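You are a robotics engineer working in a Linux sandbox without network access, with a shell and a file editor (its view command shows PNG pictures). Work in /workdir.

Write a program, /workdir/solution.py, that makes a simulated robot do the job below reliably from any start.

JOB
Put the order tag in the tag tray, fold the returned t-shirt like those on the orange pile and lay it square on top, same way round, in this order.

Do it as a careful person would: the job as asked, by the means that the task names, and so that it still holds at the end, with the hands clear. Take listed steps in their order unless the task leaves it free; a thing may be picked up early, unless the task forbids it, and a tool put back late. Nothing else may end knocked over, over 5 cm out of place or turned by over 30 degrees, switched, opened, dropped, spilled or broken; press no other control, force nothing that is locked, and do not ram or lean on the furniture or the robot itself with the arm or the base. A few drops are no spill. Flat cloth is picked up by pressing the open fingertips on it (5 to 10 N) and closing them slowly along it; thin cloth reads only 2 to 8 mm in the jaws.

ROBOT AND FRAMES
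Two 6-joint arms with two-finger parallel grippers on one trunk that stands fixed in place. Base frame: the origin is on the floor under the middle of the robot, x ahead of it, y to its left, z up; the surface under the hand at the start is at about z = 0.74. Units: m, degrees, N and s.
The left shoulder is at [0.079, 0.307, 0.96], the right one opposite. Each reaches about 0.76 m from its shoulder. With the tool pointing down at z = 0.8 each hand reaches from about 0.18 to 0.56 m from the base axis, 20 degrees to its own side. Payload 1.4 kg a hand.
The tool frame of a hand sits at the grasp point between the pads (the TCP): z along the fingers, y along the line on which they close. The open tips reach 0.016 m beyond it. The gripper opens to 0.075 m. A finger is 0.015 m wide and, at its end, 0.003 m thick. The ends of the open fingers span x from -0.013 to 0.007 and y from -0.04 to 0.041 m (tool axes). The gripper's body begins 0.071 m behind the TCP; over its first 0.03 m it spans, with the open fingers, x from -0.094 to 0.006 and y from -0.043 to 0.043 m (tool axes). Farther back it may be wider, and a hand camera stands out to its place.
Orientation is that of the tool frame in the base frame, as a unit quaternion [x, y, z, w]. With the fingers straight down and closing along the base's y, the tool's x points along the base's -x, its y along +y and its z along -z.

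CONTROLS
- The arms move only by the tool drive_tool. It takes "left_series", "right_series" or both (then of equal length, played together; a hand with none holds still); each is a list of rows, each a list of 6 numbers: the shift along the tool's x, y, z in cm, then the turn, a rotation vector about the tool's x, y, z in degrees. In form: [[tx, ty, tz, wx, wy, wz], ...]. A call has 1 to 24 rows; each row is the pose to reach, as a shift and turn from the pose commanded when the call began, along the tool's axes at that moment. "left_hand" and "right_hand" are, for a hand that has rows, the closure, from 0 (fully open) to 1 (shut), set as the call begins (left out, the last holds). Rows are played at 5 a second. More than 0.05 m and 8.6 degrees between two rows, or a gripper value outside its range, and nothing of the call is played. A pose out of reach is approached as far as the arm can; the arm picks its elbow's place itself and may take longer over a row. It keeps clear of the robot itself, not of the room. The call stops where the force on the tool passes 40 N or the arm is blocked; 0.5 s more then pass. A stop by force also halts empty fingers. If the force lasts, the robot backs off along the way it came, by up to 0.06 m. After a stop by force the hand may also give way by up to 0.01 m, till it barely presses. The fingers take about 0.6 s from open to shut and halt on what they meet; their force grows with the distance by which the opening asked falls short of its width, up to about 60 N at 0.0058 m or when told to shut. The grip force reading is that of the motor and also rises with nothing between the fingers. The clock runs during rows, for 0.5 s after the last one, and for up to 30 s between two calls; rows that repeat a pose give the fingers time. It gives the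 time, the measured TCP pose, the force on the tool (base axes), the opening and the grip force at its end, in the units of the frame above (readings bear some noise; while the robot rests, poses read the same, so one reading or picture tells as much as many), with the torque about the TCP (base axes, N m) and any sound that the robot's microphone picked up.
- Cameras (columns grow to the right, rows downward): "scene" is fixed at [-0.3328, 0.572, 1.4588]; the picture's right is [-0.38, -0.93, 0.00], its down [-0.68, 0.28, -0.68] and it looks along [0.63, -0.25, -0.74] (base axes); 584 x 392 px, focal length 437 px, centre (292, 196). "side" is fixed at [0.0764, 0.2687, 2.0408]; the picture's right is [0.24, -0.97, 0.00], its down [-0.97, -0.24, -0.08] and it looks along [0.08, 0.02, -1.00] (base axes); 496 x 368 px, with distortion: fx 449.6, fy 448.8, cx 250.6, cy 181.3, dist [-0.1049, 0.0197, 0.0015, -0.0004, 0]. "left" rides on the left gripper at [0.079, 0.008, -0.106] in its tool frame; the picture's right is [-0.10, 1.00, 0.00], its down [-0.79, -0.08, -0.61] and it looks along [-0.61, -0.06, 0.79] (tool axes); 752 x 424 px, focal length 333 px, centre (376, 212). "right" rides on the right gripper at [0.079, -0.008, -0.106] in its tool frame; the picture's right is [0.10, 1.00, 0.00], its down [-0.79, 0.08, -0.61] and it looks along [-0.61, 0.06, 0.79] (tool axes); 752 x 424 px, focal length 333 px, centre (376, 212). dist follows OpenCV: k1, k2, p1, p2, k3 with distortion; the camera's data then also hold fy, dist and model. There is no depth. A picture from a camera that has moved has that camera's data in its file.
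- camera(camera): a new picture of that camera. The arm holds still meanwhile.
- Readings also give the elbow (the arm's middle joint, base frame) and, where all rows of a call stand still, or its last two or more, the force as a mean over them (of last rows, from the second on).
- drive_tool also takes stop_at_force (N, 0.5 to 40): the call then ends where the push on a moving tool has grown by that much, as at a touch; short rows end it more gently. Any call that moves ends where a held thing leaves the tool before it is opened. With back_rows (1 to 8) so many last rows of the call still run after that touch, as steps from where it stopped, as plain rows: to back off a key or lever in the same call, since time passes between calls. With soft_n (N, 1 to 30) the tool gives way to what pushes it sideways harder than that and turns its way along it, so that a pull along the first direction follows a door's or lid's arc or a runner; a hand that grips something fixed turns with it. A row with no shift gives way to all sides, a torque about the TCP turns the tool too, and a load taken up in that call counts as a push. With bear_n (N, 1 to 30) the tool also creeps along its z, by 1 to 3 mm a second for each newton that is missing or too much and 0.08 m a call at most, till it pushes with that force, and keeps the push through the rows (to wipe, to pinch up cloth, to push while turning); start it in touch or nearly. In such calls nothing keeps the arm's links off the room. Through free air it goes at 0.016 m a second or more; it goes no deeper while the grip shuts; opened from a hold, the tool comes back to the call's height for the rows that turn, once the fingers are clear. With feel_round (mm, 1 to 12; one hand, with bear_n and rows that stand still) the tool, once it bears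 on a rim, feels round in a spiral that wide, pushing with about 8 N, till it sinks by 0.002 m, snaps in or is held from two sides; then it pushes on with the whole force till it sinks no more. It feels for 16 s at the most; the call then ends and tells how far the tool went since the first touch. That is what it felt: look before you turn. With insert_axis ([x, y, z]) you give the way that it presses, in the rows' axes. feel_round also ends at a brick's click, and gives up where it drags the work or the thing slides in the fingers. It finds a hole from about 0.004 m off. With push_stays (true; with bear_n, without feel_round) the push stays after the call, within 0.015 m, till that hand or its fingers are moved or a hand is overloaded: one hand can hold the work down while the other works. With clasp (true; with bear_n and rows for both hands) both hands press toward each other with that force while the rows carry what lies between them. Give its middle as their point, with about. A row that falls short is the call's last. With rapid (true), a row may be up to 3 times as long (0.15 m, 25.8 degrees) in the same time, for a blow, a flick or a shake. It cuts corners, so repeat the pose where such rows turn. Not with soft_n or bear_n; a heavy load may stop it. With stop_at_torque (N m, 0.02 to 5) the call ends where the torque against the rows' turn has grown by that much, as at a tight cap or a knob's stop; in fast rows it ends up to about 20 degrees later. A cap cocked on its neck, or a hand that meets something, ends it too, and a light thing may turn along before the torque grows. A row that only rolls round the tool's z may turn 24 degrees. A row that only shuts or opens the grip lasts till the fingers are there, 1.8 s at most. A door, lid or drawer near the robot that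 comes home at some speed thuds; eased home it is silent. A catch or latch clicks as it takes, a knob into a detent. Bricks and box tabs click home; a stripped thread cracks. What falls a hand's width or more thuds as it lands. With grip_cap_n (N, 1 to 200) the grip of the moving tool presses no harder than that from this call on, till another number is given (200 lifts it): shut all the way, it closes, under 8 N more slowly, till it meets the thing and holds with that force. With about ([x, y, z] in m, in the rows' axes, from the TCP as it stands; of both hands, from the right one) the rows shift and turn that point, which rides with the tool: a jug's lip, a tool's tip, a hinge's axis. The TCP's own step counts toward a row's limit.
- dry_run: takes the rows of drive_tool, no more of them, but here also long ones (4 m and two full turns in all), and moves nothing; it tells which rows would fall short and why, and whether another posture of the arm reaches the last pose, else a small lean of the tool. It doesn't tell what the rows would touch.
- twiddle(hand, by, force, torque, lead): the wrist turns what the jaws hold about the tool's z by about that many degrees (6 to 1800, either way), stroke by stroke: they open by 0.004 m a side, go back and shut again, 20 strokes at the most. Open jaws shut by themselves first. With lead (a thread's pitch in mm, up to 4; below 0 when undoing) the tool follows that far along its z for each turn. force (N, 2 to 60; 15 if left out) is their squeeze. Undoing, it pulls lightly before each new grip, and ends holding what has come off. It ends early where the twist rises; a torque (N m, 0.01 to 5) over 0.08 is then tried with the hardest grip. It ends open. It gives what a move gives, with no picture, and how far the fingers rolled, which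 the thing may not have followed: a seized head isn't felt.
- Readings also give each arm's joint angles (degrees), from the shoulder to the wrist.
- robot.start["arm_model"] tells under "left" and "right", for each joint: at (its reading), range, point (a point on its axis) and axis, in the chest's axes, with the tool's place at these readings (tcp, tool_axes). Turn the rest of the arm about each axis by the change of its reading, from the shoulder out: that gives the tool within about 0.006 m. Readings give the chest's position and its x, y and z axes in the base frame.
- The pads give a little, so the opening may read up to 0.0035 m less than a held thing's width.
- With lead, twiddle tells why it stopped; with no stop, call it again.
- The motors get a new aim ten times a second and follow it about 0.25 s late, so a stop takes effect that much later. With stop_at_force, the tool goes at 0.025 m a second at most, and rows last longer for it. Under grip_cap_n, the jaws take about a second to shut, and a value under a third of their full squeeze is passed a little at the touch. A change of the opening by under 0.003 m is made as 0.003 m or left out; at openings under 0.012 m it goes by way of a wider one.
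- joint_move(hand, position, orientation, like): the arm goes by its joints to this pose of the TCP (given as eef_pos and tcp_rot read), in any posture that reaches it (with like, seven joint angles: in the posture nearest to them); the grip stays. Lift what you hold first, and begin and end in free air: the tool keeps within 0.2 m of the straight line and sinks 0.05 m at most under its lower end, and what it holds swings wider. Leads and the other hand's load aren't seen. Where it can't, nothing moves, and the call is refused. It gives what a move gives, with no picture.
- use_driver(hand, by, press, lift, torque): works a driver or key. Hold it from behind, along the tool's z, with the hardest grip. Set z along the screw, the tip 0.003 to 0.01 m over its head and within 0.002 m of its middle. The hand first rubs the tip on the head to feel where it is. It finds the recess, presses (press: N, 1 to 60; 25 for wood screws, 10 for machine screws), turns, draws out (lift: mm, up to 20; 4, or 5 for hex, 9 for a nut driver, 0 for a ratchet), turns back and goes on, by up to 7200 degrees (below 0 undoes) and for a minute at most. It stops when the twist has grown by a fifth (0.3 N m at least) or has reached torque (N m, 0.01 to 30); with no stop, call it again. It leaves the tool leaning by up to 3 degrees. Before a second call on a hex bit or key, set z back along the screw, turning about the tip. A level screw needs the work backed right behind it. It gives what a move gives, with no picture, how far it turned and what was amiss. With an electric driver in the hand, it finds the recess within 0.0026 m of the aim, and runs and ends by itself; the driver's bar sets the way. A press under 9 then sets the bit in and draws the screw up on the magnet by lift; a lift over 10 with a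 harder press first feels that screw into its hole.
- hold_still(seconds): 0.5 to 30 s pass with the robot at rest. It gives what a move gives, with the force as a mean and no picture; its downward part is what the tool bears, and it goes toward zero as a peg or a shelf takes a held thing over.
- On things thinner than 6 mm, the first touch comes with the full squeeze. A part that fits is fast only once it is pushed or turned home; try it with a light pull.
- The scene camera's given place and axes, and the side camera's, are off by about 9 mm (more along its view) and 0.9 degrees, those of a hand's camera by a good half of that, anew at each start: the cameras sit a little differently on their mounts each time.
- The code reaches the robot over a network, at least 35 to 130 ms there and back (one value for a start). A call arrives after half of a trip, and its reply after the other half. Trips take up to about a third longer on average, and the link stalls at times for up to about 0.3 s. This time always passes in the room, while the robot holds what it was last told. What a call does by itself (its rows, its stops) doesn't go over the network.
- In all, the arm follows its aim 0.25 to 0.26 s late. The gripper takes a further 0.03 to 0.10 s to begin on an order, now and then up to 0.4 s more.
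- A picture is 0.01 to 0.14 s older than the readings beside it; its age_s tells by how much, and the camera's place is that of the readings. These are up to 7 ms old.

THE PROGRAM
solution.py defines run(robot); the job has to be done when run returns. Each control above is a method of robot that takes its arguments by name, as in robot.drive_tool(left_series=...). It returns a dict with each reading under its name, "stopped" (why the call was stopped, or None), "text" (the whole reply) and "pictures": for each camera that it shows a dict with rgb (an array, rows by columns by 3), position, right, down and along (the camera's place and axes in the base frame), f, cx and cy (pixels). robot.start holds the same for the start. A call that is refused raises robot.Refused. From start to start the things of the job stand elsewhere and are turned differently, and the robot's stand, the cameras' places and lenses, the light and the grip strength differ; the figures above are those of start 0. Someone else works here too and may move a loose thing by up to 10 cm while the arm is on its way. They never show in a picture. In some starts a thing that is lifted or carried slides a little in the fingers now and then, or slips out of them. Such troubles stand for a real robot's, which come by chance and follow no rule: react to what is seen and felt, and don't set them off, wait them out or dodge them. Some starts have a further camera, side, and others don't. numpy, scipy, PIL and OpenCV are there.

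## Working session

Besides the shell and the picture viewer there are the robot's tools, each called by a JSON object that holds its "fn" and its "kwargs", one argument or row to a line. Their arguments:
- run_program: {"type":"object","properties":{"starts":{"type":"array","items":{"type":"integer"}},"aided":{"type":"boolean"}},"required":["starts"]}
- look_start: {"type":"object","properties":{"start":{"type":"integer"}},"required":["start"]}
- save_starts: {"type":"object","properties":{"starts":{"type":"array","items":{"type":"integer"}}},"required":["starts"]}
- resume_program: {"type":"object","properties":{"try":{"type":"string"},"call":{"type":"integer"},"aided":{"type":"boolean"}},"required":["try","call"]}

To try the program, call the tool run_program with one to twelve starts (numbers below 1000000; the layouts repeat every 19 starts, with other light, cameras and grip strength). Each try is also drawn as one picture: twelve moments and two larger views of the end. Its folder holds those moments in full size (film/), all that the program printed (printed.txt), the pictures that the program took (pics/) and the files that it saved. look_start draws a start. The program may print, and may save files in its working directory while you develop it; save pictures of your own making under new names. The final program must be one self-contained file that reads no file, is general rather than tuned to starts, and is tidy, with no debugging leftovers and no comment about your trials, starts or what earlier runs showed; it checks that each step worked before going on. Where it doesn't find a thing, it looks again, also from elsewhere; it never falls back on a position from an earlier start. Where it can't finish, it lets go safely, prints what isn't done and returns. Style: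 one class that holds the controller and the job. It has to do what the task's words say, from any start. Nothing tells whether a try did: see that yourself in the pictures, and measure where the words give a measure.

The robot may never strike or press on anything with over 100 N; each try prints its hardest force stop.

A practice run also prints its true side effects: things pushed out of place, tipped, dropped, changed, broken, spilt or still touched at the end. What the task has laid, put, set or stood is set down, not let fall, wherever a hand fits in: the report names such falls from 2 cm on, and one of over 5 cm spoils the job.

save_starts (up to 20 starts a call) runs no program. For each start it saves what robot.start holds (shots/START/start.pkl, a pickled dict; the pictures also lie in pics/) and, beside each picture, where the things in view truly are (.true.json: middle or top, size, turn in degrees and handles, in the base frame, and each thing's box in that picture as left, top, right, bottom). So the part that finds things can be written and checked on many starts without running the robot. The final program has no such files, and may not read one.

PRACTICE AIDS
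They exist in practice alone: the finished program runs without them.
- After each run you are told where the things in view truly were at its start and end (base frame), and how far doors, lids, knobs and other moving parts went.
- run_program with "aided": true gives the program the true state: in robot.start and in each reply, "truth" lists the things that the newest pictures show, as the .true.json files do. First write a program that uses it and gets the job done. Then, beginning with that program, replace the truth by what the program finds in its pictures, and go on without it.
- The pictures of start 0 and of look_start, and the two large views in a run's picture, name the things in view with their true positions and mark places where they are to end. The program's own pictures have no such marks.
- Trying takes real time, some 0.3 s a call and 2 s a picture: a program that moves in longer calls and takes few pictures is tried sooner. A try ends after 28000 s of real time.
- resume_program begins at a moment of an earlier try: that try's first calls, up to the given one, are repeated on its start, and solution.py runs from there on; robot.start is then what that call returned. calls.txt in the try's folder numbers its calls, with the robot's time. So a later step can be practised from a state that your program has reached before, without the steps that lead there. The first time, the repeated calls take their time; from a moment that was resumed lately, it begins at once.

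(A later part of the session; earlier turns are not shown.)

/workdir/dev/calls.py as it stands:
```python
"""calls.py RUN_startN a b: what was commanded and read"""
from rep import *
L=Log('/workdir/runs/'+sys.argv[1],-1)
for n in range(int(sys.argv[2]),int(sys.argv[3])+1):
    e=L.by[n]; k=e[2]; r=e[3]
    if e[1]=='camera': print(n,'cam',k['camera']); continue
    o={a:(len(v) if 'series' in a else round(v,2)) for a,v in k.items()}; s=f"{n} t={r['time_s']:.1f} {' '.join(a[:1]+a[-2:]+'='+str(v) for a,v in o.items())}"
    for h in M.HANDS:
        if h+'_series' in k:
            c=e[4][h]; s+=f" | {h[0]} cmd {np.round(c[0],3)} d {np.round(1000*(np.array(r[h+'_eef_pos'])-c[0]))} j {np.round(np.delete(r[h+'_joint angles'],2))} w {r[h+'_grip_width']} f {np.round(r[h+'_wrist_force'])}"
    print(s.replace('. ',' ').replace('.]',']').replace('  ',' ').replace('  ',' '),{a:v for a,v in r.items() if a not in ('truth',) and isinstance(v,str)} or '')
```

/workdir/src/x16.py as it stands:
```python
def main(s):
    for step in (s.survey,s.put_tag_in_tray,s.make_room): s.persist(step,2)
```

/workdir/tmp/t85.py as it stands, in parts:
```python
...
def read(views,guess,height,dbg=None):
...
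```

```bash
cd /workdir && cut -c1-200 runs/052_start178/trace.txt | head -50; echo; cut -c1-200 runs/052_start159/trace.txt; cd dev; export OMP_NUM_THREADS=1; python calls.py 052_start178 54 150 | grep -v cam | grep -v rid= | cut -c1-200
```

```text
[0] t=0/0 STEP survey
[49] t=54/64 STEP put_tag_in_tray
[69] t=88/82 tray from [  0.158   0.574 134.914] to [  0.187   0.601 134.914]
[85] t=106/93 TRAY True [  0.188   0.603 134.336] [0.193, 0.603, 0.757] -46.0
[97] t=118/102 STOP stopped in row 3 (left hand): the force on the tool changed by as much as was asked; the commanded pose now lies on the row's line, as far along as the tool got
[97] t=118/102 SHORT left cmd [0.059 0.488 0.757] read [0.059 0.486 0.766] 0.646 [-0.4, 1.2, 1.1]
[111] t=132/111 STOP stopped in row 3 (left hand): the force on the tool changed by as much as was asked; the commanded pose now lies on the row's line, as far along as the tool got
[111] t=132/111 SHORT left cmd [0.06  0.49  0.758] read [0.06  0.488 0.766] 0.482 [-0.1, 2.1, 3.5]
[125] t=146/119 STOP stopped in row 3 (left hand): the force on the tool changed by as much as was asked; the commanded pose now lies on the row's line, as far along as the tool got
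[125] t=146/119 SHORT left cmd [0.061 0.49  0.758] read [0.061 0.488 0.766] 0.578 [-0.4, 1.1, 0.6]
[139] t=160/128 STOP stopped in row 3 (left hand): the force on the tool changed by as much as was asked; the commanded pose now lies on the row's line, as far along as the tool got
[139] t=160/128 SHORT left cmd [0.059 0.484 0.758] read [0.06  0.484 0.768] 1.268 [-0.4, -1.3, 1.0]
[153] t=174/136 STOP stopped in row 3 (left hand): the force on the tool changed by as much as was asked; the commanded pose now lies on the row's line, as far along as the tool got
[153] t=174/136 SHORT left cmd [0.06  0.485 0.758] read [0.06  0.483 0.769] 1.908 [0.1, -1.2, 1.9]
[155] t=176/136 FAILED RuntimeError('the tag is not in the tray')
[155] t=176/136 SETDOWN {'left': False, 'right': False}
[157] t=180/138 STEP put_tag_in_tray
[169] t=192/145 STOP stopped in row 3 (left hand): the force on the tool changed by as much as was asked; the commanded pose now lies on the row's line, as far along as the tool got
[169] t=192/145 SHORT left cmd [0.06  0.487 0.757] read [0.059 0.485 0.766] 0.604 [-0.3, 1.3, 1.8]
[183] t=206/154 STOP stopped in row 3 (left hand): the force on the tool changed by as much as was asked; the commanded pose now lies on the row's line, as far along as the tool got
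[183] t=206/154 SHORT left cmd [0.062 0.485 0.758] read [0.062 0.484 0.768] 1.477 [0.0, -0.7, 0.9]
[197] t=220/162 STOP stopped in row 3 (left hand): the force on the tool changed by as much as was asked; the commanded pose now lies on the row's line, as far along as the tool got
[197] t=220/162 SHORT left cmd [0.055 0.482 0.757] read [0.056 0.481 0.768] 1.861 [-0.2, -1.2, 0.0]
[211] t=235/170 STOP stopped in row 3 (left hand): the force on the tool changed by as much as was asked; the commanded pose now lies on the row's line, as far along as the tool got
[211] t=235/170 SHORT left cmd [0.054 0.491 0.757] read [0.055 0.489 0.766] 0.644 [-0.8, -0.2, 0.6]
[225] t=249/178 STOP stopped in row 3 (left hand): the force on the tool changed by as much as was asked; the commanded pose now lies on the row's line, as far along as the tool got
[225] t=249/178 SHORT left cmd [0.061 0.495 0.757] read [0.06  0.495 0.766] 0.522 [-1.5, 1.3, 3.0]
[239] t=263/187 STOP stopped in row 3 (left hand): the force on the tool changed by as much as was asked; the commanded pose now lies on the row's line, as far along as the tool got
[239] t=263/187 SHORT left cmd [0.061 0.497 0.758] read [0.061 0.494 0.766] 0.617 [-0.4, 0.4, 0.6]
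[253] t=277/195 STOP stopped in row 3 (left hand): the force on the tool changed by as much as was asked; the commanded pose now lies on the row's line, as far along as the tool got
[253] t=277/195 SHORT left cmd [0.06  0.494 0.757] read [0.06  0.492 0.766] 0.362 [-0.6, 0.6, 1.6]
[255] t=279/196 FAILED RuntimeError('the tag is not in the tray')
[255] t=279/196 SETDOWN {'left': False, 'right': False}
[257] t=282/197 STEP make_room
[265] t=291/202 pile guess [6.6600e-01 5.3000e-02 7.6696e+01] seen [6.5000e-01 4.7000e-02 7.8945e+01] [6.61e-01 6.50e-02 7.70e+01] [[1.0, -10.0, 2.0], [6.0, -5.0, -1.0]]
[277] t=303/211 shirt area 0.031 open 0.22
[277] t=303/211 pile to [ 0.5    0.62  78.945]
[302] t=340/249 drag left [0.595 0.068 0.811] [0.59  0.367 0.812] tilt [30, 24, 20, 18, 18] [8, 15, 18, 20, 19, 16, 17, 15, 16, 19, 19, 18, 21, 21, 21, 23, 21, 22, 22, 23, 23]
[306] t=344/252 pile guess [ 0.646  0.349 78.945] seen [ 0.652  0.35  71.27 ] [ 0.661  0.364 70.   ] [[-2.0, -12.0, 1.0], [3.0, -5.0, -1.0]]
[331] t=371/280 drag left [0.605 0.323 0.812] [0.461 0.587 0.813] tilt [22, 14, 10, 6, 6] [8, 11, 19, 20, 19, 19, 18, 17, 18, 20, 22, 20, 23, 24, 22, 25, 24, 24, 24, 24, 22]
[335] t=375/283 pile guess [ 0.507  0.609 78.816] seen [ 0.505  0.618 76.024] [ 0.515  0.631 76.   ] [[-4.0, -12.0, 1.0], [-1.0, -8.0, -2.0]]
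[335] t=375/283 SLID True [ 5.000e-03 -2.000e-03 -2.921e+00]
[335] t=375/283 end

[0] t=0/0 STEP survey
[49] t=55/64 STEP put_tag_in_tray
[61] t=82/77 STOP stopped in row 3 (left hand): the force on the tool changed by as much as was asked; the commanded pose now lies on the row's line, as far along as the tool got
[61] t=82/77 SHORT left cmd [0.052 0.491 0.761] read [0.052 0.488 0.769] 0.97 [0.3, 1.2, -1.0]
[75] t=96/86 STOP stopped in row 3 (left hand): the force on the tool changed by as much as was asked; the commanded pose now lies on the row's line, as far along as the tool got
[75] t=96/86 SHORT left cmd [0.053 0.486 0.76 ] read [0.053 0.484 0.77 ] 1.658 [-0.5, -0.6, 0.5]
[77] t=98/87 tray from [  0.16    0.574 134.866] to [  0.189   0.601 134.866]
[93] t=116/99 TRAY True [  0.189   0.603 134.992] [0.193, 0.601, 0.757] -45.0
[105] t=128/106 STOP stopped in row 3 (left hand): the force on the tool changed by as much as was asked; the commanded pose now lies on the row's line, as far along as the tool got
[105] t=128/106 SHORT left cmd [0.055 0.49  0.76 ] read [0.056 0.489 0.765] 0.613 [-0.4, 0.8, 2.8]
[121] t=143/117 STEP make_room
[129] t=151/122 pile guess [6.6800e-01 5.4000e-02 7.7832e+01] seen [6.5200e-01 4.7000e-02 7.8554e+01] [6.61e-01 6.50e-02 7.70e+01] [[1.0, -10.0, 2.0], [6.0, -5.0, -1.0]]
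[141] t=164/131 shirt area 0.031 open 0.22
[141] t=164/131 pile to [ 0.5    0.62  78.554]
[168] t=199/167 drag left [0.597 0.068 0.811] [0.588 0.42  0.812] tilt [30, 22, 18, 18, 20] [7, 10, 14, 21, 20, 16, 16, 17, 17, 18, 19, 20, 22, 21, 21, 22, 22, 23, 22, 22, 21, 22, 21]
[172] t=203/170 pile guess [ 0.643  0.395 78.554] seen [ 0.644  0.399 71.295] [ 0.653  0.413 71.   ] [[-10.0, -11.0, 1.0], [-6.0, -5.0, -2.0]]
[198] t=230/198 drag left [0.597 0.373 0.812] [0.461 0.587 0.813] tilt [22, 14, 10, 6, 6] [2, 8, 14, 20, 20, 22, 21, 18, 18, 19, 18, 20, 22, 22, 24, 24, 24, 24, 23, 26, 23, 23]
[202] t=234/201 pile guess [ 0.505  0.613 78.547] seen [ 0.504  0.622 78.27 ] [ 0.51   0.634 78.   ] [[-15.0, -13.0, 1.0], [-11.0, -9.0, -2.0]]
[202] t=234/201 SLID True [ 0.004  0.002 -0.284]
[202] t=234/201 end
58 t=78.5 les=5 lnd=0.0 | l cmd [0.053 0.488 0.818] d [-2 -0 2] j [-95 26 121 56 89 3] w 0.0748 f [ 0 -0 1] 
68 t=87.6 les=5 lnd=0.0 | l cmd [0.053 0.488 0.818] d [-1 -2 1] j [-94 26 121 55 89 3] w 0.075 f [ 0 -1 0] 
76 t=94.7 les=3 | l cmd [0.213 0.534 0.776] d [ 1 -1 1] j [-56 25 124 27 90 -10] w 0.04 f [-0 -1 2] 
77 t=97.4 g_n=25 les=1 lnd=1.0 | l cmd [0.213 0.534 0.776] d [-0 -1 -0] j [-56 25 124 27 90 -10] w 0.0028 f [ 1 -0 0] 
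78 t=98.6 les=3 | l cmd [0.242 0.562 0.777] d [-0 1 -0] j [-54 32 113 32 90 -8] w 0.0028 f [-1 -1 -1] 
79 t=99.5 les=1 lnd=0.6 | l cmd [0.242 0.562 0.777] d [-1 1 -0] j [-54 32 113 32 90 -8] w 0.0296 f [ 0 1 -1] 
80 t=100.5 les=2 | l cmd [0.242 0.561 0.846] d [-1 0 -1] j [-54 23 108 46 90 -8] w 0.0296 f [-0 1 -1] 
81 t=102.3 les=1 lnd=1.0 | l cmd [0.242 0.561 0.846] d [-1 1 -1] j [-54 23 108 46 90 -8] w 0.0 f [ 0 1 -1] 
94 t=114.4 les=5 lnd=0.0 | l cmd [0.053 0.488 0.818] d [-1 -0 1] j [-94 26 121 55 89 3] w 0.0748 f [-1 -0 1] 
96 t=115.5 les=2 | l cmd [0.058 0.487 0.793] d [-2 -1 1] j [-94 30 122 50 88 4] w 0.0748 f [-0 0 0] 
97 t=117.7 sce=10 les=3 | l cmd [0.059 0.488 0.757] d [-0 -2 9] j [-93 36 123 45 88 4] w 0.0748 f [-0 1 1] {'stopped': "stopped in row 3 (left hand): the force on the tool changed by as much as was as
98 t=118.5 les=1 lnd=0.0 | l cmd [0.059 0.486 0.766] d [ 0 -0 -0] j [-93 35 123 45 88 4] w 0.0748 f [-2 1 2] 
99 t=119.5 les=2 | l cmd [0.06 0.485 0.836] d [ 1 1 -2] j [-93 24 120 58 88 4] w 0.0748 f [ 0 0 -1] 
108 t=128.4 les=5 lnd=0.0 | l cmd [0.056 0.488 0.818] d [-1 -0 1] j [-94 26 121 55 89 3] w 0.0748 f [-0 -0 1] 
110 t=129.5 les=2 | l cmd [0.059 0.489 0.793] d [-2 0 0] j [-93 31 122 50 88 4] w 0.0748 f [-0 -1 0] 
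111 t=131.6 sce=10 les=3 | l cmd [0.06 0.49 0.758] d [-1 -2 8] j [-93 36 122 45 88 4] w 0.0748 f [-0 2 4] {'stopped': "stopped in row 3 (left hand): the force on the tool changed by as much as was ask
112 t=132.4 les=1 lnd=0.0 | l cmd [0.06 0.488 0.766] d [0 0 0] j [-93 36 122 45 88 4] w 0.0748 f [-2 -1 1] 
113 t=133.4 les=2 | l cmd [0.06 0.487 0.835] d [ 1 1 -2] j [-93 24 120 58 88 4] w 0.0748 f [-1 1 -2] 
122 t=142.4 les=5 lnd=0.0 | l cmd [0.056 0.488 0.818] d [-1 -1 2] j [-93 26 121 56 89 4] w 0.075 f [ 0 -2 1] 
124 t=143.5 les=2 | l cmd [0.06 0.489 0.793] d [-1 -1 1] j [-93 30 122 50 88 4] w 0.075 f [-1 -0 1] 
125 t=145.8 sce=10 les=3 | l cmd [0.061 0.49 0.758] d [-0 -2 9] j [-92 36 122 45 88 4] w 0.075 f [-0 1 1] {'stopped': "stopped in row 3 (left hand): the force on the tool changed by as much as was ask
126 t=146.5 les=1 lnd=0.0 | l cmd [0.061 0.488 0.766] d [1 0 0] j [-92 36 122 45 88 4] w 0.0748 f [-1 0 1] 
127 t=147.5 les=2 | l cmd [0.061 0.487 0.836] d [ 1 1 -3] j [-92 24 120 58 88 4] w 0.075 f [ 1 0 -2] 
136 t=156.8 les=5 lnd=0.0 | l cmd [0.058 0.488 0.818] d [-1 0 1] j [-92 26 121 55 89 3] w 0.0746 f [ 0 -1 2] 
138 t=157.9 les=2 | l cmd [0.059 0.483 0.793] d [-1 0 1] j [-92 30 123 50 89 3] w 0.0746 f [-1 -1 2] 
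139 t=160.0 sce=10 les=3 | l cmd [0.059 0.484 0.758] d [ 1 0 10] j [-92 36 123 46 88 3] w 0.0746 f [-0 -1 1] {'stopped': "stopped in row 3 (left hand): the force on the tool changed by as much as was 
140 t=160.8 les=1 lnd=0.0 | l cmd [0.06 0.484 0.768] d [-0 -0 -0] j [-92 36 122 46 88 3] w 0.0746 f [ 1 -2 0] 
141 t=161.8 les=2 | l cmd [0.061 0.483 0.837] d [-0 0 -2] j [-92 25 120 60 88 3] w 0.0746 f [ 0 0 -2] 
150 t=170.8 les=5 lnd=0.0 | l cmd [0.058 0.488 0.818] d [-2 -1 1] j [-93 26 121 56 89 3] w 0.075 f [ 1 -0 1] 
```

```bash
cd /workdir; cat src/c_tag.py; wc -l src/*.py
```

```text
    def nearer_hand(self, place):
        return min(HANDS, key=lambda hand: self.radius(hand, place[:2]))

    def relocate(self, views, thing):
        """Find a thing again, the tag also if it has tipped on its edge; whether it was found."""
        fits = []
        for size, likelihood in [(SIZES['tag'], 1.0), (TAG_ON_EDGE, 0.8)] if thing == 'tag' else [(self.sizes[thing], 1.0)]:
            self.sizes[thing] = size
            fits.append((likelihood * self.locate(views, thing), size, dict(self.places)))
        support, self.sizes[thing], self.places = max(fits, key=lambda fit: fit[0])
        return support > 0

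    def look_for(self, thing):
        """Find a thing afresh, where it was last seen or else all round; the pictures that show it."""
        if thing in self.places:
            place = self.places[thing]
            hand = self.nearer_hand(place)
            views = [self.peek(hand, self.lookout(hand, place, swing, 0.14, 0.26, -2 * swing)) for swing in (-10, 10)]
            if self.relocate(views, thing):
                return views
        views = []
        for hand, side in zip(HANDS, (1, -1)):
            views += [self.peek(hand, self.raised(hand, side * azimuth, radius, 0.3))
                      for azimuth, radius in ((-50, 0.2), (-20, 0.33), (10, 0.2), (40, 0.33), (80, 0.2))]
            self.rest([hand])
        views += [self.shoot(camera) for camera in self.fixed_cameras]
        if not self.relocate(views, thing):
            raise RuntimeError(f'the {thing} is not to be seen')
        return views

    # ------------------------------------------------------------------- the tag

    def grip_width(self, hand):
        return self.reading[hand + '_grip_width']

    def correct(self, hand, pose):
        """A pose shifted to make up for how far the hand now trails its command."""
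        miss = self.aimed(hand)[0] - self.actual(hand)[0]
        return pose[0] + np.clip(miss, -0.008, 0.008), pose[1]

    def tag_grasp(self, hands, biases):
        """The hand and pose that take the tag most squarely, across its width if possible; each heading has a bias."""
        tag, options = self.places['tag'], []
        for hand, quarter in itertools.product(hands, range(4)):
            heading = tag[2] + 90 * quarter
            pose = self.level_stance(hand, self.point(tag, 0.02), [heading])
            if pose is None:
                continue
            fingers = tag[:2] + np.outer([-0.042, 0.042], self.direction(heading + 90))
            cramped = max(0, 0.012 - min(self.outside(box, fingers).min() for box in self.obstacles()))
            cost = (self.angle_between(pose[1], self.attitude(heading)) + 40 * (quarter % 2) + 5000 * cramped
                    + 0.1 * abs(self.wrap(heading - self.azimuth(hand, tag))) + biases[int(heading % 360 // 90)]
                    + 500 * max(0, self.radius(hand, self.places['tray'][:2]) - 0.55))
            options.append((cost, hand, pose))
        if not options:
            raise RuntimeError('the tag is out of reach')
        return min(options, key=lambda option: option[0])[1:]

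    def pick_tag(self, attempt):
        """The hand that now holds the tag, or None. With each attempt, the heading and the aim vary more."""
        biases, stray = min(attempt, 3) * self.chance.uniform(0, 20, 4), min(attempt, 3) * self.chance.uniform(-0.003, 0.003, 2)
        hand = self.tag_grasp(HANDS, biases)[0]
        for _ in range(4):
            before = self.places['tag']
            position, axes = self.tag_grasp([hand], biases)[1]
            self.travel(hand, self.lean(hand, position + 0.06 * UP, axes), 0.1, FULL_OPENING, 0.235)
            if not self.relocate([self.shoot(hand)], 'tag'):
                return None
            after = self.places['tag']
            if np.linalg.norm(after[:2] - before[:2]) < 0.012 and abs(self.wrap(after[2] - before[2], 180)) < 8:
                break
        position = self.point(self.places['tag'][:2] + stray, 0.02)
        self.move({hand: [(position + 0.035 * UP, axes)]}, 0.1)
        arrived = self.move({hand: [self.correct(hand, (position, axes))]}, 0.08, stop_at_force=10)
        if arrived or self.actual(hand)[0][2] < position[2] + 0.005:
            self.set_jaws([hand], 0.0, grip_cap_n=25)
        self.holding[hand] = 0.75 * self.sizes['tag'][1] < self.grip_width(hand) < 0.068
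        if self.holding[hand]:
            return hand
        self.set_jaws([hand], FULL_OPENING)
        self.raise_hands([hand], 0.07)
        return None

    def tray_stance(self, hand, grasp):
        """A pose that sets the tag down in the tray, leaning as nearly as possible as in the grasp."""
        tray, options = self.places['tray'], []
        inward = -self.direction(self.azimuth(hand, tray))
        for shift, turn in itertools.product((0.0, 0.018), range(-90, 91, 15)):
            axes = self.turn(2, self.azimuth(hand, tray) + turn - self.bearing(grasp[:, 1]) + 90) @ grasp
            pose = self.lean(hand, self.point(tray[:2] + shift * inward, 0.026), axes)
            if pose is not None:
                lean = self.angle_between(axes, pose[1])
                options.append((lean + 100 * shift + 0.02 * abs(turn),
                                (pose[0] + 0.02 * np.sin(np.radians(lean)) * UP, pose[1])))
        if not options:
            raise RuntimeError('the tray is out of reach')
        return min(options, key=lambda option: option[0])[1]

    def carry_tag(self, hand):
        grasp, width = self.aimed(hand)[1], self.grip_width(hand)
        for _ in range(4):
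            before = self.places['tray']
            position, axes = self.tray_stance(hand, grasp)
            above = self.lean(hand, self.point(position, 0.075), axes)
            if not self.move({hand: self.way_over(hand, above, 0.075)}, 0.15) or self.grip_width(hand) < width / 2:
                break
            if not self.locate([self.shoot(camera) for camera in (hand, *self.fixed_cameras)], 'tray'):
                self.places['tray'] = before
            if np.linalg.norm(self.places['tray'][:2] - before[:2]) < 0.015:
                self.move({hand: [self.correct(hand, (position, axes))]}, 0.08)
                break
        self.holding[hand] = False
        self.set_jaws([hand], min(FULL_OPENING, width + 0.014))
        position, axes = self.aimed(hand)
        self.move({hand: [self.leaned(hand, self.point(position, 0.1), axes)]}, 0.15)

    def put_tag_in_tray(self):
        for attempt in range(7):
            self.look_for('tray')
            self.look_for('tag')
            if self.outside(self.box_of('tray'), self.places['tag']) < -0.02:
                return
            hand = self.pick_tag(attempt)
            if hand:
                self.carry_tag(hand)
                self.places['tag'] = self.places['tray']
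            elif attempt % 2 and self.clearance(self.places['tag'], ['tray']) < 0.09:
                # The tray may be in the fingers' way.
                tray = self.places['tray']
                self.homes.setdefault('tray', tray)
                self.slide_tray(tray + np.r_[0.04 * self.direction(self.bearing(tray - self.places['tag'])), 0])
        raise RuntimeError('the tag is not in the tray')
   439 src/a_motion.py
   348 src/b_seeing.py
   133 src/c_tag.py
   564 src/d_cloth.py
   138 src/e_fold.py
   363 src/f_pile.py
   134 src/g_job.py
     4 src/i_run.py
     2 src/s109.py
     1 src/s14.py
     1 src/s4.py
     6 src/x1.py
    10 src/x10.py
     1 src/x11.py
     5 src/x12.py
    43 src/x13.py
     3 src/x14.py
    11 src/x15.py
     2 src/x16.py
    28 src/x2.py
    16 src/x3.py
    29 src/x4.py
    22 src/x5.py
    20 src/x6.py
     6 src/x7.py
    17 src/x8.py
    19 src/x9.py
    40 src/xl.py
   102 src/z_dev.py
  2507 total
```

```bash
cd /workdir; sed -i 's/if arrived or self.actual(hand)\[0\]\[2\] < position\[2\] + 0.005:/if arrived or self.actual(hand)[0][2] < position[2] + 0.012:/' src/c_tag.py; grep -n "position\[2\] + 0.012" src/c_tag.py; ./mk.sh src/x16.py; sed -n 1,90p src/a_motion.py; cat src/g_job.py src/i_run.py
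```

```text
76:        if arrived or self.actual(hand)[0][2] < position[2] + 0.012:
"""Put the order tag in its tray, then spread, fold and pile the returned t-shirt."""
import functools
import itertools

import cv2
import numpy as np
from scipy import ndimage
from scipy.spatial.transform import Rotation

# The robot: lengths in m, angles in degrees.
HANDS = ('left', 'right')
SIDES = {'left': 1, 'right': -1}
BASE = {'left': np.array([0.06, 0.3, 0.96]), 'right': np.array([0.06, -0.3, 0.96])}
TOOL_DOWN = np.diag([-1.0, 1.0, -1.0])
UP = np.array([0.0, 0.0, 1.0])
WRIST = np.array([-0.044, 0.0, -0.1663])
JOINT_LOW = np.array([-134.0, -84.0, 38.0, -84.0, -84.0, -113.0])
JOINT_HIGH = np.array([134.0, 114.0, 170.0, 84.0, 84.0, 113.0])
FINGER_TIP = 0.015
FULL_OPENING = 0.075
# Balls (x, y, z, radius in the tool frame) round the gripper's rail, camera and wrist.
TOOL_BALLS = np.array([[-0.044, 0.0, -0.105, 0.045], [-0.044, 0.065, -0.1, 0.032], [-0.044, -0.065, -0.1, 0.032],
                       [0.083, 0.0, -0.113, 0.03], [-0.044, 0.0, -0.166, 0.05]])
# Balls round the forearm, the wrist and the tool, each in its own frame, which the other arm has to keep out of.
ARM_BALLS = (np.array([[-0.012, 0.0, -0.012, 0.064], [0.008, 0.0, 0.047, 0.081], [0.116, 0.0, 0.06, 0.042],
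                       [0.185, 0.0, 0.064, 0.043], [0.243, 0.0, 0.06, 0.052]]),
             np.array([[0.065, 0.0, -0.067, 0.04]]),
             np.array([[-0.04, 0.0, -0.15, 0.036], [-0.077, 0.053, -0.066, 0.02], [-0.077, -0.053, -0.066, 0.02],
                       [-0.04, 0.0, -0.09, 0.035], [0.084, 0.0, -0.12, 0.024], [0.0, 0.0, -0.012, 0.04]]))
# Corners of the shut fingers' end, and of the fingers where they are widest, in the tool frame.
FINGER_END = np.array([[x, y, 0.016] for x in (-0.013, 0.007) for y in (-0.003, 0.003)])
FINGER_BODY = np.array([[x, y, -0.055] for x in (-0.08, 0.007) for y in (-0.034, 0.034)])
# Boxes are (x, y, turn, length, width, bottom, top).
MOUNTING_PLATE = (0.052, 0.0, 0.0, 0.225, 0.83, 0.8, 0.912)
MAST = (-0.05, 0.0, 0.0, 0.22, 0.14, 0.0, 2.0)
ROBOT_PARTS = [MOUNTING_PLATE, MAST, *((*base[:2], 0.0, 0.13, 0.13, 0.84, 1.02) for base in BASE.values())]

# The things of the job: length, width, height.
TABLE_Z = 0.74
SIZES = {'tray': (0.15, 0.14, 0.035), 'tag': (0.062, 0.04, 0.018), 'pile': (0.212, 0.182, 0.058)}
TAG_ON_EDGE = (0.062, 0.018, 0.04)
CORNER_RADIUS = {'tray': 0.01, 'tag': 0.002, 'pile': 0.02}
PILE_FOOT = np.array([0.229, 0.189])
PILE_GYRATION = 0.073  # how far from its middle the table's friction acts on it
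PILE_SUN = (-0.052, 0.0, 0.0)  # the print on the top shirt; the collar is towards x
SUN_RAYS = 10
PILE_RIM = PILE_FOOT / 2 * np.array([(x, y) for x in (-1, -0.5, 0, 0.5, 1) for y in (-1, -0.5, 0, 0.5, 1)
                                     if 1 in (abs(x), abs(y))])

# Half the outline of the spread t-shirt: along it from the hem, and across it from its middle line.
HALF_SHIRT = np.array([[0.0, 0.157], [0.25, 0.157], [0.248, 0.2], [0.338, 0.234], [0.385, 0.125], [0.432, 0.052]])
SHIRT = np.vstack([HALF_SHIRT, [[0.423, 0.0]], HALF_SHIRT[::-1] * [1, -1]])
BODY = np.array([[0.0, 0.155], [0.36, 0.155], [0.42, 0.07], [0.42, -0.07], [0.36, -0.155], [0.0, -0.155]])
SHIRT_SUN = np.array([0.258, 0.0])
HEAP_AREA = 0.065
# Lays that a hold is from the one for folding, by what the left and right hands have and whether the back faces the robot.
LAYS_LEFT = {('hem', 'hem', True): 0.0, ('sleeve', 'sleeve', False): 0.7,
             ('sleeve', 'sleeve', True): 3.0, ('hem', 'hem', False): 3.2}
FOLD_AT = 0.091  # from the middle line to the folded sides
COLLAR_END = np.array([[0.405, FOLD_AT], [0.432, 0.052], [0.423, 0.0], [0.432, -0.052], [0.405, -FOLD_AT]])
STRIP = np.vstack([[0.0, FOLD_AT], COLLAR_END, [0.0, -FOLD_AT]])
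ONE_SIDE_IN = np.vstack([STRIP[:4], SHIRT[-6:]])
PACKET = (0.222, 0.186, 0.03)  # the folded t-shirt's length, width and height
HALF_FOLD_AT = 0.216
CARRY_SLIP = 0.009  # how far the upper half slips back when the folded t-shirt is carried
LOADED_PILE = (*SIZES['pile'][:2], SIZES['pile'][2] + PACKET[2])

CELL = 0.0025
PINCH_REACH = 0.63
HIGH_REACH = 0.7
HANG_HEIGHT = 0.53
LAY_WIDTH = 0.44
ARMS_GAP = 0.02
MOST_LAYS = 32
MOST_TRIES = 5
MOST_PUSHES = 32
MOST_DRAGS = 6
PUSH_FRICTION = 0.15
PUSH_COST = 0.004  # what a push has to gain to be worth it
SLIDE_PRESS = 22  # N
SLIDE_OPENING = 0.06

# What a pixel shows.
OTHER, TABLE, TRAY, CLOTH, TAG, PRINT = range(6)
COLOUR = {'tray': TRAY, 'tag': TAG, 'pile': CLOTH}


class ShirtFolder:
    """Two-armed controller and the job that it does."""


    # --------------------------------------------------------------- making room

    def plan_tray_slide(self, goal):
        """A hand and its poses astride one wall of the tray, where that is and at a goal; or None."""
        options = []
        for hand, side, along, tilt in itertools.product(HANDS, range(0, 360, 90), (90, -90), range(-24, 33, 8)):
            wall = self.direction(side) * (np.array(SIZES['tray'][:2]) / 2 - 0.002)
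            poses = [(self.point(self.to_base(place, wall), 0.034), self.attitude(place[2] + side + along, tilt))
                     for place in (self.places['tray'], goal)]
            if all(self.reaches(hand, position + rise * UP, axes) for position, axes in poses for rise in (0, 0.04)):
                options.append((abs(tilt) + 2000 * max(0, 0.035 - self.clearance(poses[0][0], ['tag']))
                                + 0.1 * abs(self.joints_for(hand, *poses[0])[5]), hand, poses))
        return min(options, key=lambda option: option[0])[1:] if options else None

    def slide_tray(self, goal):
        """Take the tray by a wall and slide it to a place; whether it is now there."""
        for _ in range(6):
            self.relocate(self.look_for('tray'), 'tag')
            tray = self.places['tray']
            turn = self.wrap(goal[2] - tray[2], 90)
            if np.linalg.norm(goal[:2] - tray[:2]) < 0.018 and abs(turn) < 10:
                return True
            plan = self.plan_tray_slide(np.r_[goal[:2], tray[2] + turn])
            if plan is None:
                break
            hand, (first, last) = plan
            self.travel(hand, (first[0] + 0.04 * UP, first[1]), 0.1, 0.04)
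            if self.locate([self.shoot(hand)], 'tray') and np.linalg.norm(self.places['tray'][:2] - tray[:2]) > 0.015:
                continue
            self.holding[hand] = True
            if self.move({hand: [self.correct(hand, first)]}, 0.08):
                self.set_jaws([hand], 0.0, grip_cap_n=25)
                self.move({hand: [self.correct(hand, last)]}, 0.08)
                self.places['tray'] = tray + np.r_[(self.actual(hand)[0] - first[0])[:2], turn]
            self.let_go([hand], opening=0.03)
        return False

    def parking_place(self, thing, end):
        """The place within a hand's reach where a thing is most out of the way of a lay with this end."""
        place, home, size = self.places[thing], self.homes.get(thing, self.places[thing]), self.sizes[thing][0] / 2
        spots = np.vstack([place[:2], self.grid((-0.1, -0.9), (0.8, 0.9), 0.02).reshape(-1, 2)])
        lay = (*self.to_base(end, (-0.17, 0)), end[2], 0.53, 0.5)
        radius = np.minimum.reduce([self.radius(hand, spots) for hand in (HANDS if thing == 'pile' else [self.nearer_hand(place)])])
        fits = np.minimum.reduce([self.room(spots, ()) - size - 0.012, 0.55 - radius, radius - 0.25,
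                                  self.clearance(spots, {'tray', 'pile'} - {thing}) - size - 0.1,
                                  self.outside(MOUNTING_PLATE, spots) - size - 0.05]) > 0
        score = np.minimum(self.outside(lay, spots) - size, 0.1) - 0.15 * np.linalg.norm(spots - home[:2], axis=1)
        score[1:] -= 0.02 + ~fits[1:]
        return np.r_[spots[score.argmax()], place[2]]

    def make_room(self):
        """Move the tray, and the pile if need be, away from where both hands work best."""
        self.look_for('tray')
        self.track_pile()
        (beside, end), (without, free_end) = self.plan_final_lay(['pile']), self.plan_final_lay([])
        crowded = without > beside + 0.02
        goal = self.parking_place('tray', free_end if crowded else end)
        if (goal != self.places['tray']).any():
            self.homes.setdefault('tray', self.places['tray'])
            self.slide_tray(goal)
        if crowded:
            self.homes.setdefault('pile', self.places['pile'])
            heap = self.watch(self.hanging_place())
            self.slide_pile(self.parking_place('pile', free_end),
                            [(*heap['middle'], 0.0, *3 * heap['points'].std(axis=0))], 0.04)

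    # ------------------------------------------------------------------- the job

    def pile_up(self, shirt, packet):
        """Slide the pile before the folded t-shirt and draw that up on it."""
        for gap in (0.04, 0.06, 0.085):
            self.track_pile()
            self.homes.setdefault('pile', self.places['pile'])
            before = self.place_in(packet, (-packet[3] / 2 - PILE_FOOT[0] / 2 - gap, 0, 0))
            if not self.slide_pile(before, [packet]):
                raise RuntimeError('the pile does not come within reach of both hands')
            self.track_pile(HANDS)
            if self.carry_to_pile(shirt, packet):
                if self.inspect_pile():
                    return
                break
            shirt = self.watch(packet[:2], 0.012)
            packet = self.fit_box(shirt, packet, PACKET)
            if not self.is_neat(shirt, packet):
                break
        raise RuntimeError('the t-shirt does not lie square on the pile')

    def fold_and_pile(self):
        """Spread, fold and pile the t-shirt, from wherever it lies."""
        self.leniency = next(self.leniencies)
        if self.sizes['pile'] == LOADED_PILE:
            self.take_off_pile()
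        self.make_room()
        self.pile_up(*self.fold(*self.spread(self.watch(self.hanging_place()))))

    def put_pile_back(self):
        if 'pile' in self.homes:
            self.track_pile()
            if not self.slide_pile(self.homes['pile']):
                raise RuntimeError('the pile is not back in its place')

    def put_tray_back(self):
        if 'tray' in self.homes and not self.slide_tray(self.homes['tray']):
            raise RuntimeError('the tray is not back in its place')
        if 'tray' in self.homes and self.outside(self.box_of('tray'), self.places['tag']) > 0:
            self.put_tag_in_tray()

    def persist(self, step, tries):
        """Do a step; where it fails, let go, draw back and begin it anew. Whether it was done."""
        trouble = None
        for attempt in range(tries + 1):
            try:
                if trouble:
                    self.command = {hand: self.read_pose(hand) for hand in HANDS}
                    self.set_down()
                    self.rest()
                if attempt < tries:
                    step()
                    return True
            except (RuntimeError, self.robot.Refused) as error:
                trouble = error
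        print(f'Not done: {step.__name__.replace("_", " ")} ({trouble}).')
        return False

    def work(self):
        """Do the job's steps in their order, put back what was moved aside, and draw the hands clear."""
        steps = [self.survey, self.put_tag_in_tray, self.fold_and_pile]
        while steps and self.persist(steps[0], MOST_TRIES):
            steps.pop(0)
        for step in steps[1:]:
            print(f'Not begun: {step.__name__.replace("_", " ")}.')
        for step in (self.put_pile_back, self.put_tray_back, self.rest):
            self.persist(step, 2)


def run(robot):
    ShirtFolder(robot).work()
```

{"fn": "run_program", "kwargs": {
  "starts": [178,197],
  "aided": true
}}

```text
start 178: the program ran to its end; ended at 225 s after 196 calls; force stops 0; side effects: rn pile was pushed out of place; picture: runs/053_start178/film.png
truly, at the start (base frame, m): order tag middle [0.062, 0.477, 0.749], turned 97.0 degrees; tray top [0.163, 0.573, 0.744], turned -45.0 degrees; returned t-shirt middle [0.438, 0.234, 0.762], its own corners (two of the hem, then the upper outer ends) [[0.426, 0.18, 0.743], [0.436, 0.241, 0.742], [0.507, 0.223, 0.741], [0.319, 0.268, 0.742]], the middle of its top edge [0.437, 0.292, 0.742], 22% lying open; tag tray middle [0.163, 0.573, 0.757], turned -45.0 degrees; folded orange t-shirt middle [0.661, 0.065, 0.792], turned -13.0 degrees; folded orange t-shirt middle [0.671, 0.064, 0.771], turned -11.0 degrees; folded orange t-shirt middle [0.667, 0.07, 0.75], turned -14.0 degrees
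truly, at the end (base frame, m): order tag middle [0.197, 0.604, 0.753], turned 67.0 degrees; tray top [0.191, 0.601, 0.744], turned -45.0 degrees; returned t-shirt middle [0.438, 0.234, 0.762], its own corners (two of the hem, then the upper outer ends) [[0.426, 0.18, 0.743], [0.436, 0.241, 0.742], [0.507, 0.223, 0.741], [0.319, 0.268, 0.742]], the middle of its top edge [0.437, 0.292, 0.742], 22% lying open; folded orange t-shirt middle [0.511, 0.634, 0.792], turned -11.0 degrees; folded orange t-shirt middle [0.511, 0.612, 0.771], turned -9.0 degrees; folded orange t-shirt middle [0.507, 0.616, 0.75], turned -11.0 degrees; tag tray middle [0.191, 0.601, 0.757], turned -45.0 degrees

start 197: the program ran to its end; ended at 247 s after 202 calls; force stops 0; side effects: rn pile was pushed out of place; picture: runs/053_start197/film.png
truly, at the start (base frame, m): order tag middle [0.062, 0.477, 0.749], turned 97.0 degrees; tray top [0.163, 0.573, 0.744], turned -45.0 degrees; returned t-shirt middle [0.438, 0.234, 0.762], its own corners (two of the hem, then the upper outer ends) [[0.426, 0.18, 0.743], [0.436, 0.241, 0.742], [0.507, 0.223, 0.741], [0.319, 0.268, 0.742]], the middle of its top edge [0.437, 0.292, 0.742], 22% lying open; tag tray middle [0.163, 0.573, 0.757], turned -45.0 degrees; folded orange t-shirt middle [0.661, 0.065, 0.792], turned -13.0 degrees; folded orange t-shirt middle [0.671, 0.064, 0.771], turned -11.0 degrees
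truly, at the end (base frame, m): order tag middle [0.197, 0.598, 0.753], turned 67.0 degrees; tray top [0.192, 0.593, 0.744], turned -44.0 degrees; returned t-shirt middle [0.438, 0.234, 0.762], its own corners (two of the hem, then the upper outer ends) [[0.426, 0.18, 0.743], [0.436, 0.241, 0.742], [0.507, 0.223, 0.741], [0.319, 0.268, 0.742]], the middle of its top edge [0.437, 0.292, 0.742], 22% lying open; folded orange t-shirt middle [0.518, 0.643, 0.792], turned -15.0 degrees; folded orange t-shirt middle [0.526, 0.614, 0.771], turned -11.0 degrees; tag tray middle [0.192, 0.593, 0.757], turned -44.0 degrees; folded orange t-shirt middle [0.521, 0.617, 0.75], turned -13.0 degrees
```

```bash
cd /workdir; cp -r src src_v17; cat src/[a-i]_*.py > solution.py; python -m py_compile solution.py && echo ok; python -m pyflakes solution.py 2>&1 | head; wc solution.py; grep -n "print(\|truth\|open(\|pickle\|start [0-9]\|trial\|debug\|TODO" solution.py; awk 'length>135' solution.py | wc -l; grep -n "^class\|^def " solution.py; python - <<'E'
import ast,re
src=open('solution.py').read()
t=ast.parse(src)
cls=[n for n in t.body if isinstance(n,ast.ClassDef)][0]
names=[n.name for n in cls.body if isinstance(n,ast.FunctionDef)]
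print(len(names),'dups',{n for n in names if names.count(n)>1})
print('unused methods',[n for n in names if len(re.findall(r'\b'+n+r'\b',src))<2])
consts=[x.id for n in t.body if isinstance(n,ast.Assign) for tg in n.targets for x in ast.walk(tg) if isinstance(x,ast.Name)]
print('unused consts',[n for n in consts if len(re.findall(r'\b'+n+r'\b',src))<2])
attrs={n.attr for n in ast.walk(cls) if isinstance(n,ast.Attribute) and isinstance(n.value,ast.Name) and n.value.id=='self'}
stored={n.attr for n in ast.walk(cls) if isinstance(n,ast.Attribute) and isinstance(n.value,ast.Name) and n.value.id=='self' and isinstance(n.ctx,ast.Store)}
print('undefined',attrs-stored-set(names))
E
```

```text
ok
python3.13: No module named pyflakes
  2123  14358 125808 solution.py
591:    def read_print(self, views, guess, height):
1642:            sun = self.read_print(views, self.place_in(guess, self.sun), self.sizes['pile'][2])
1963:        sun = self.read_print(views, self.place_in(pile, PILE_SUN), LOADED_PILE[2])
2108:        print(f'Not done: {step.__name__.replace("_", " ")} ({trouble}).')
2117:            print(f'Not begun: {step.__name__.replace("_", " ")}.')
0
88:class ShirtFolder:
2122:def run(robot):
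181 dups set()
unused methods ['__init__']
unused consts []
undefined set()
```

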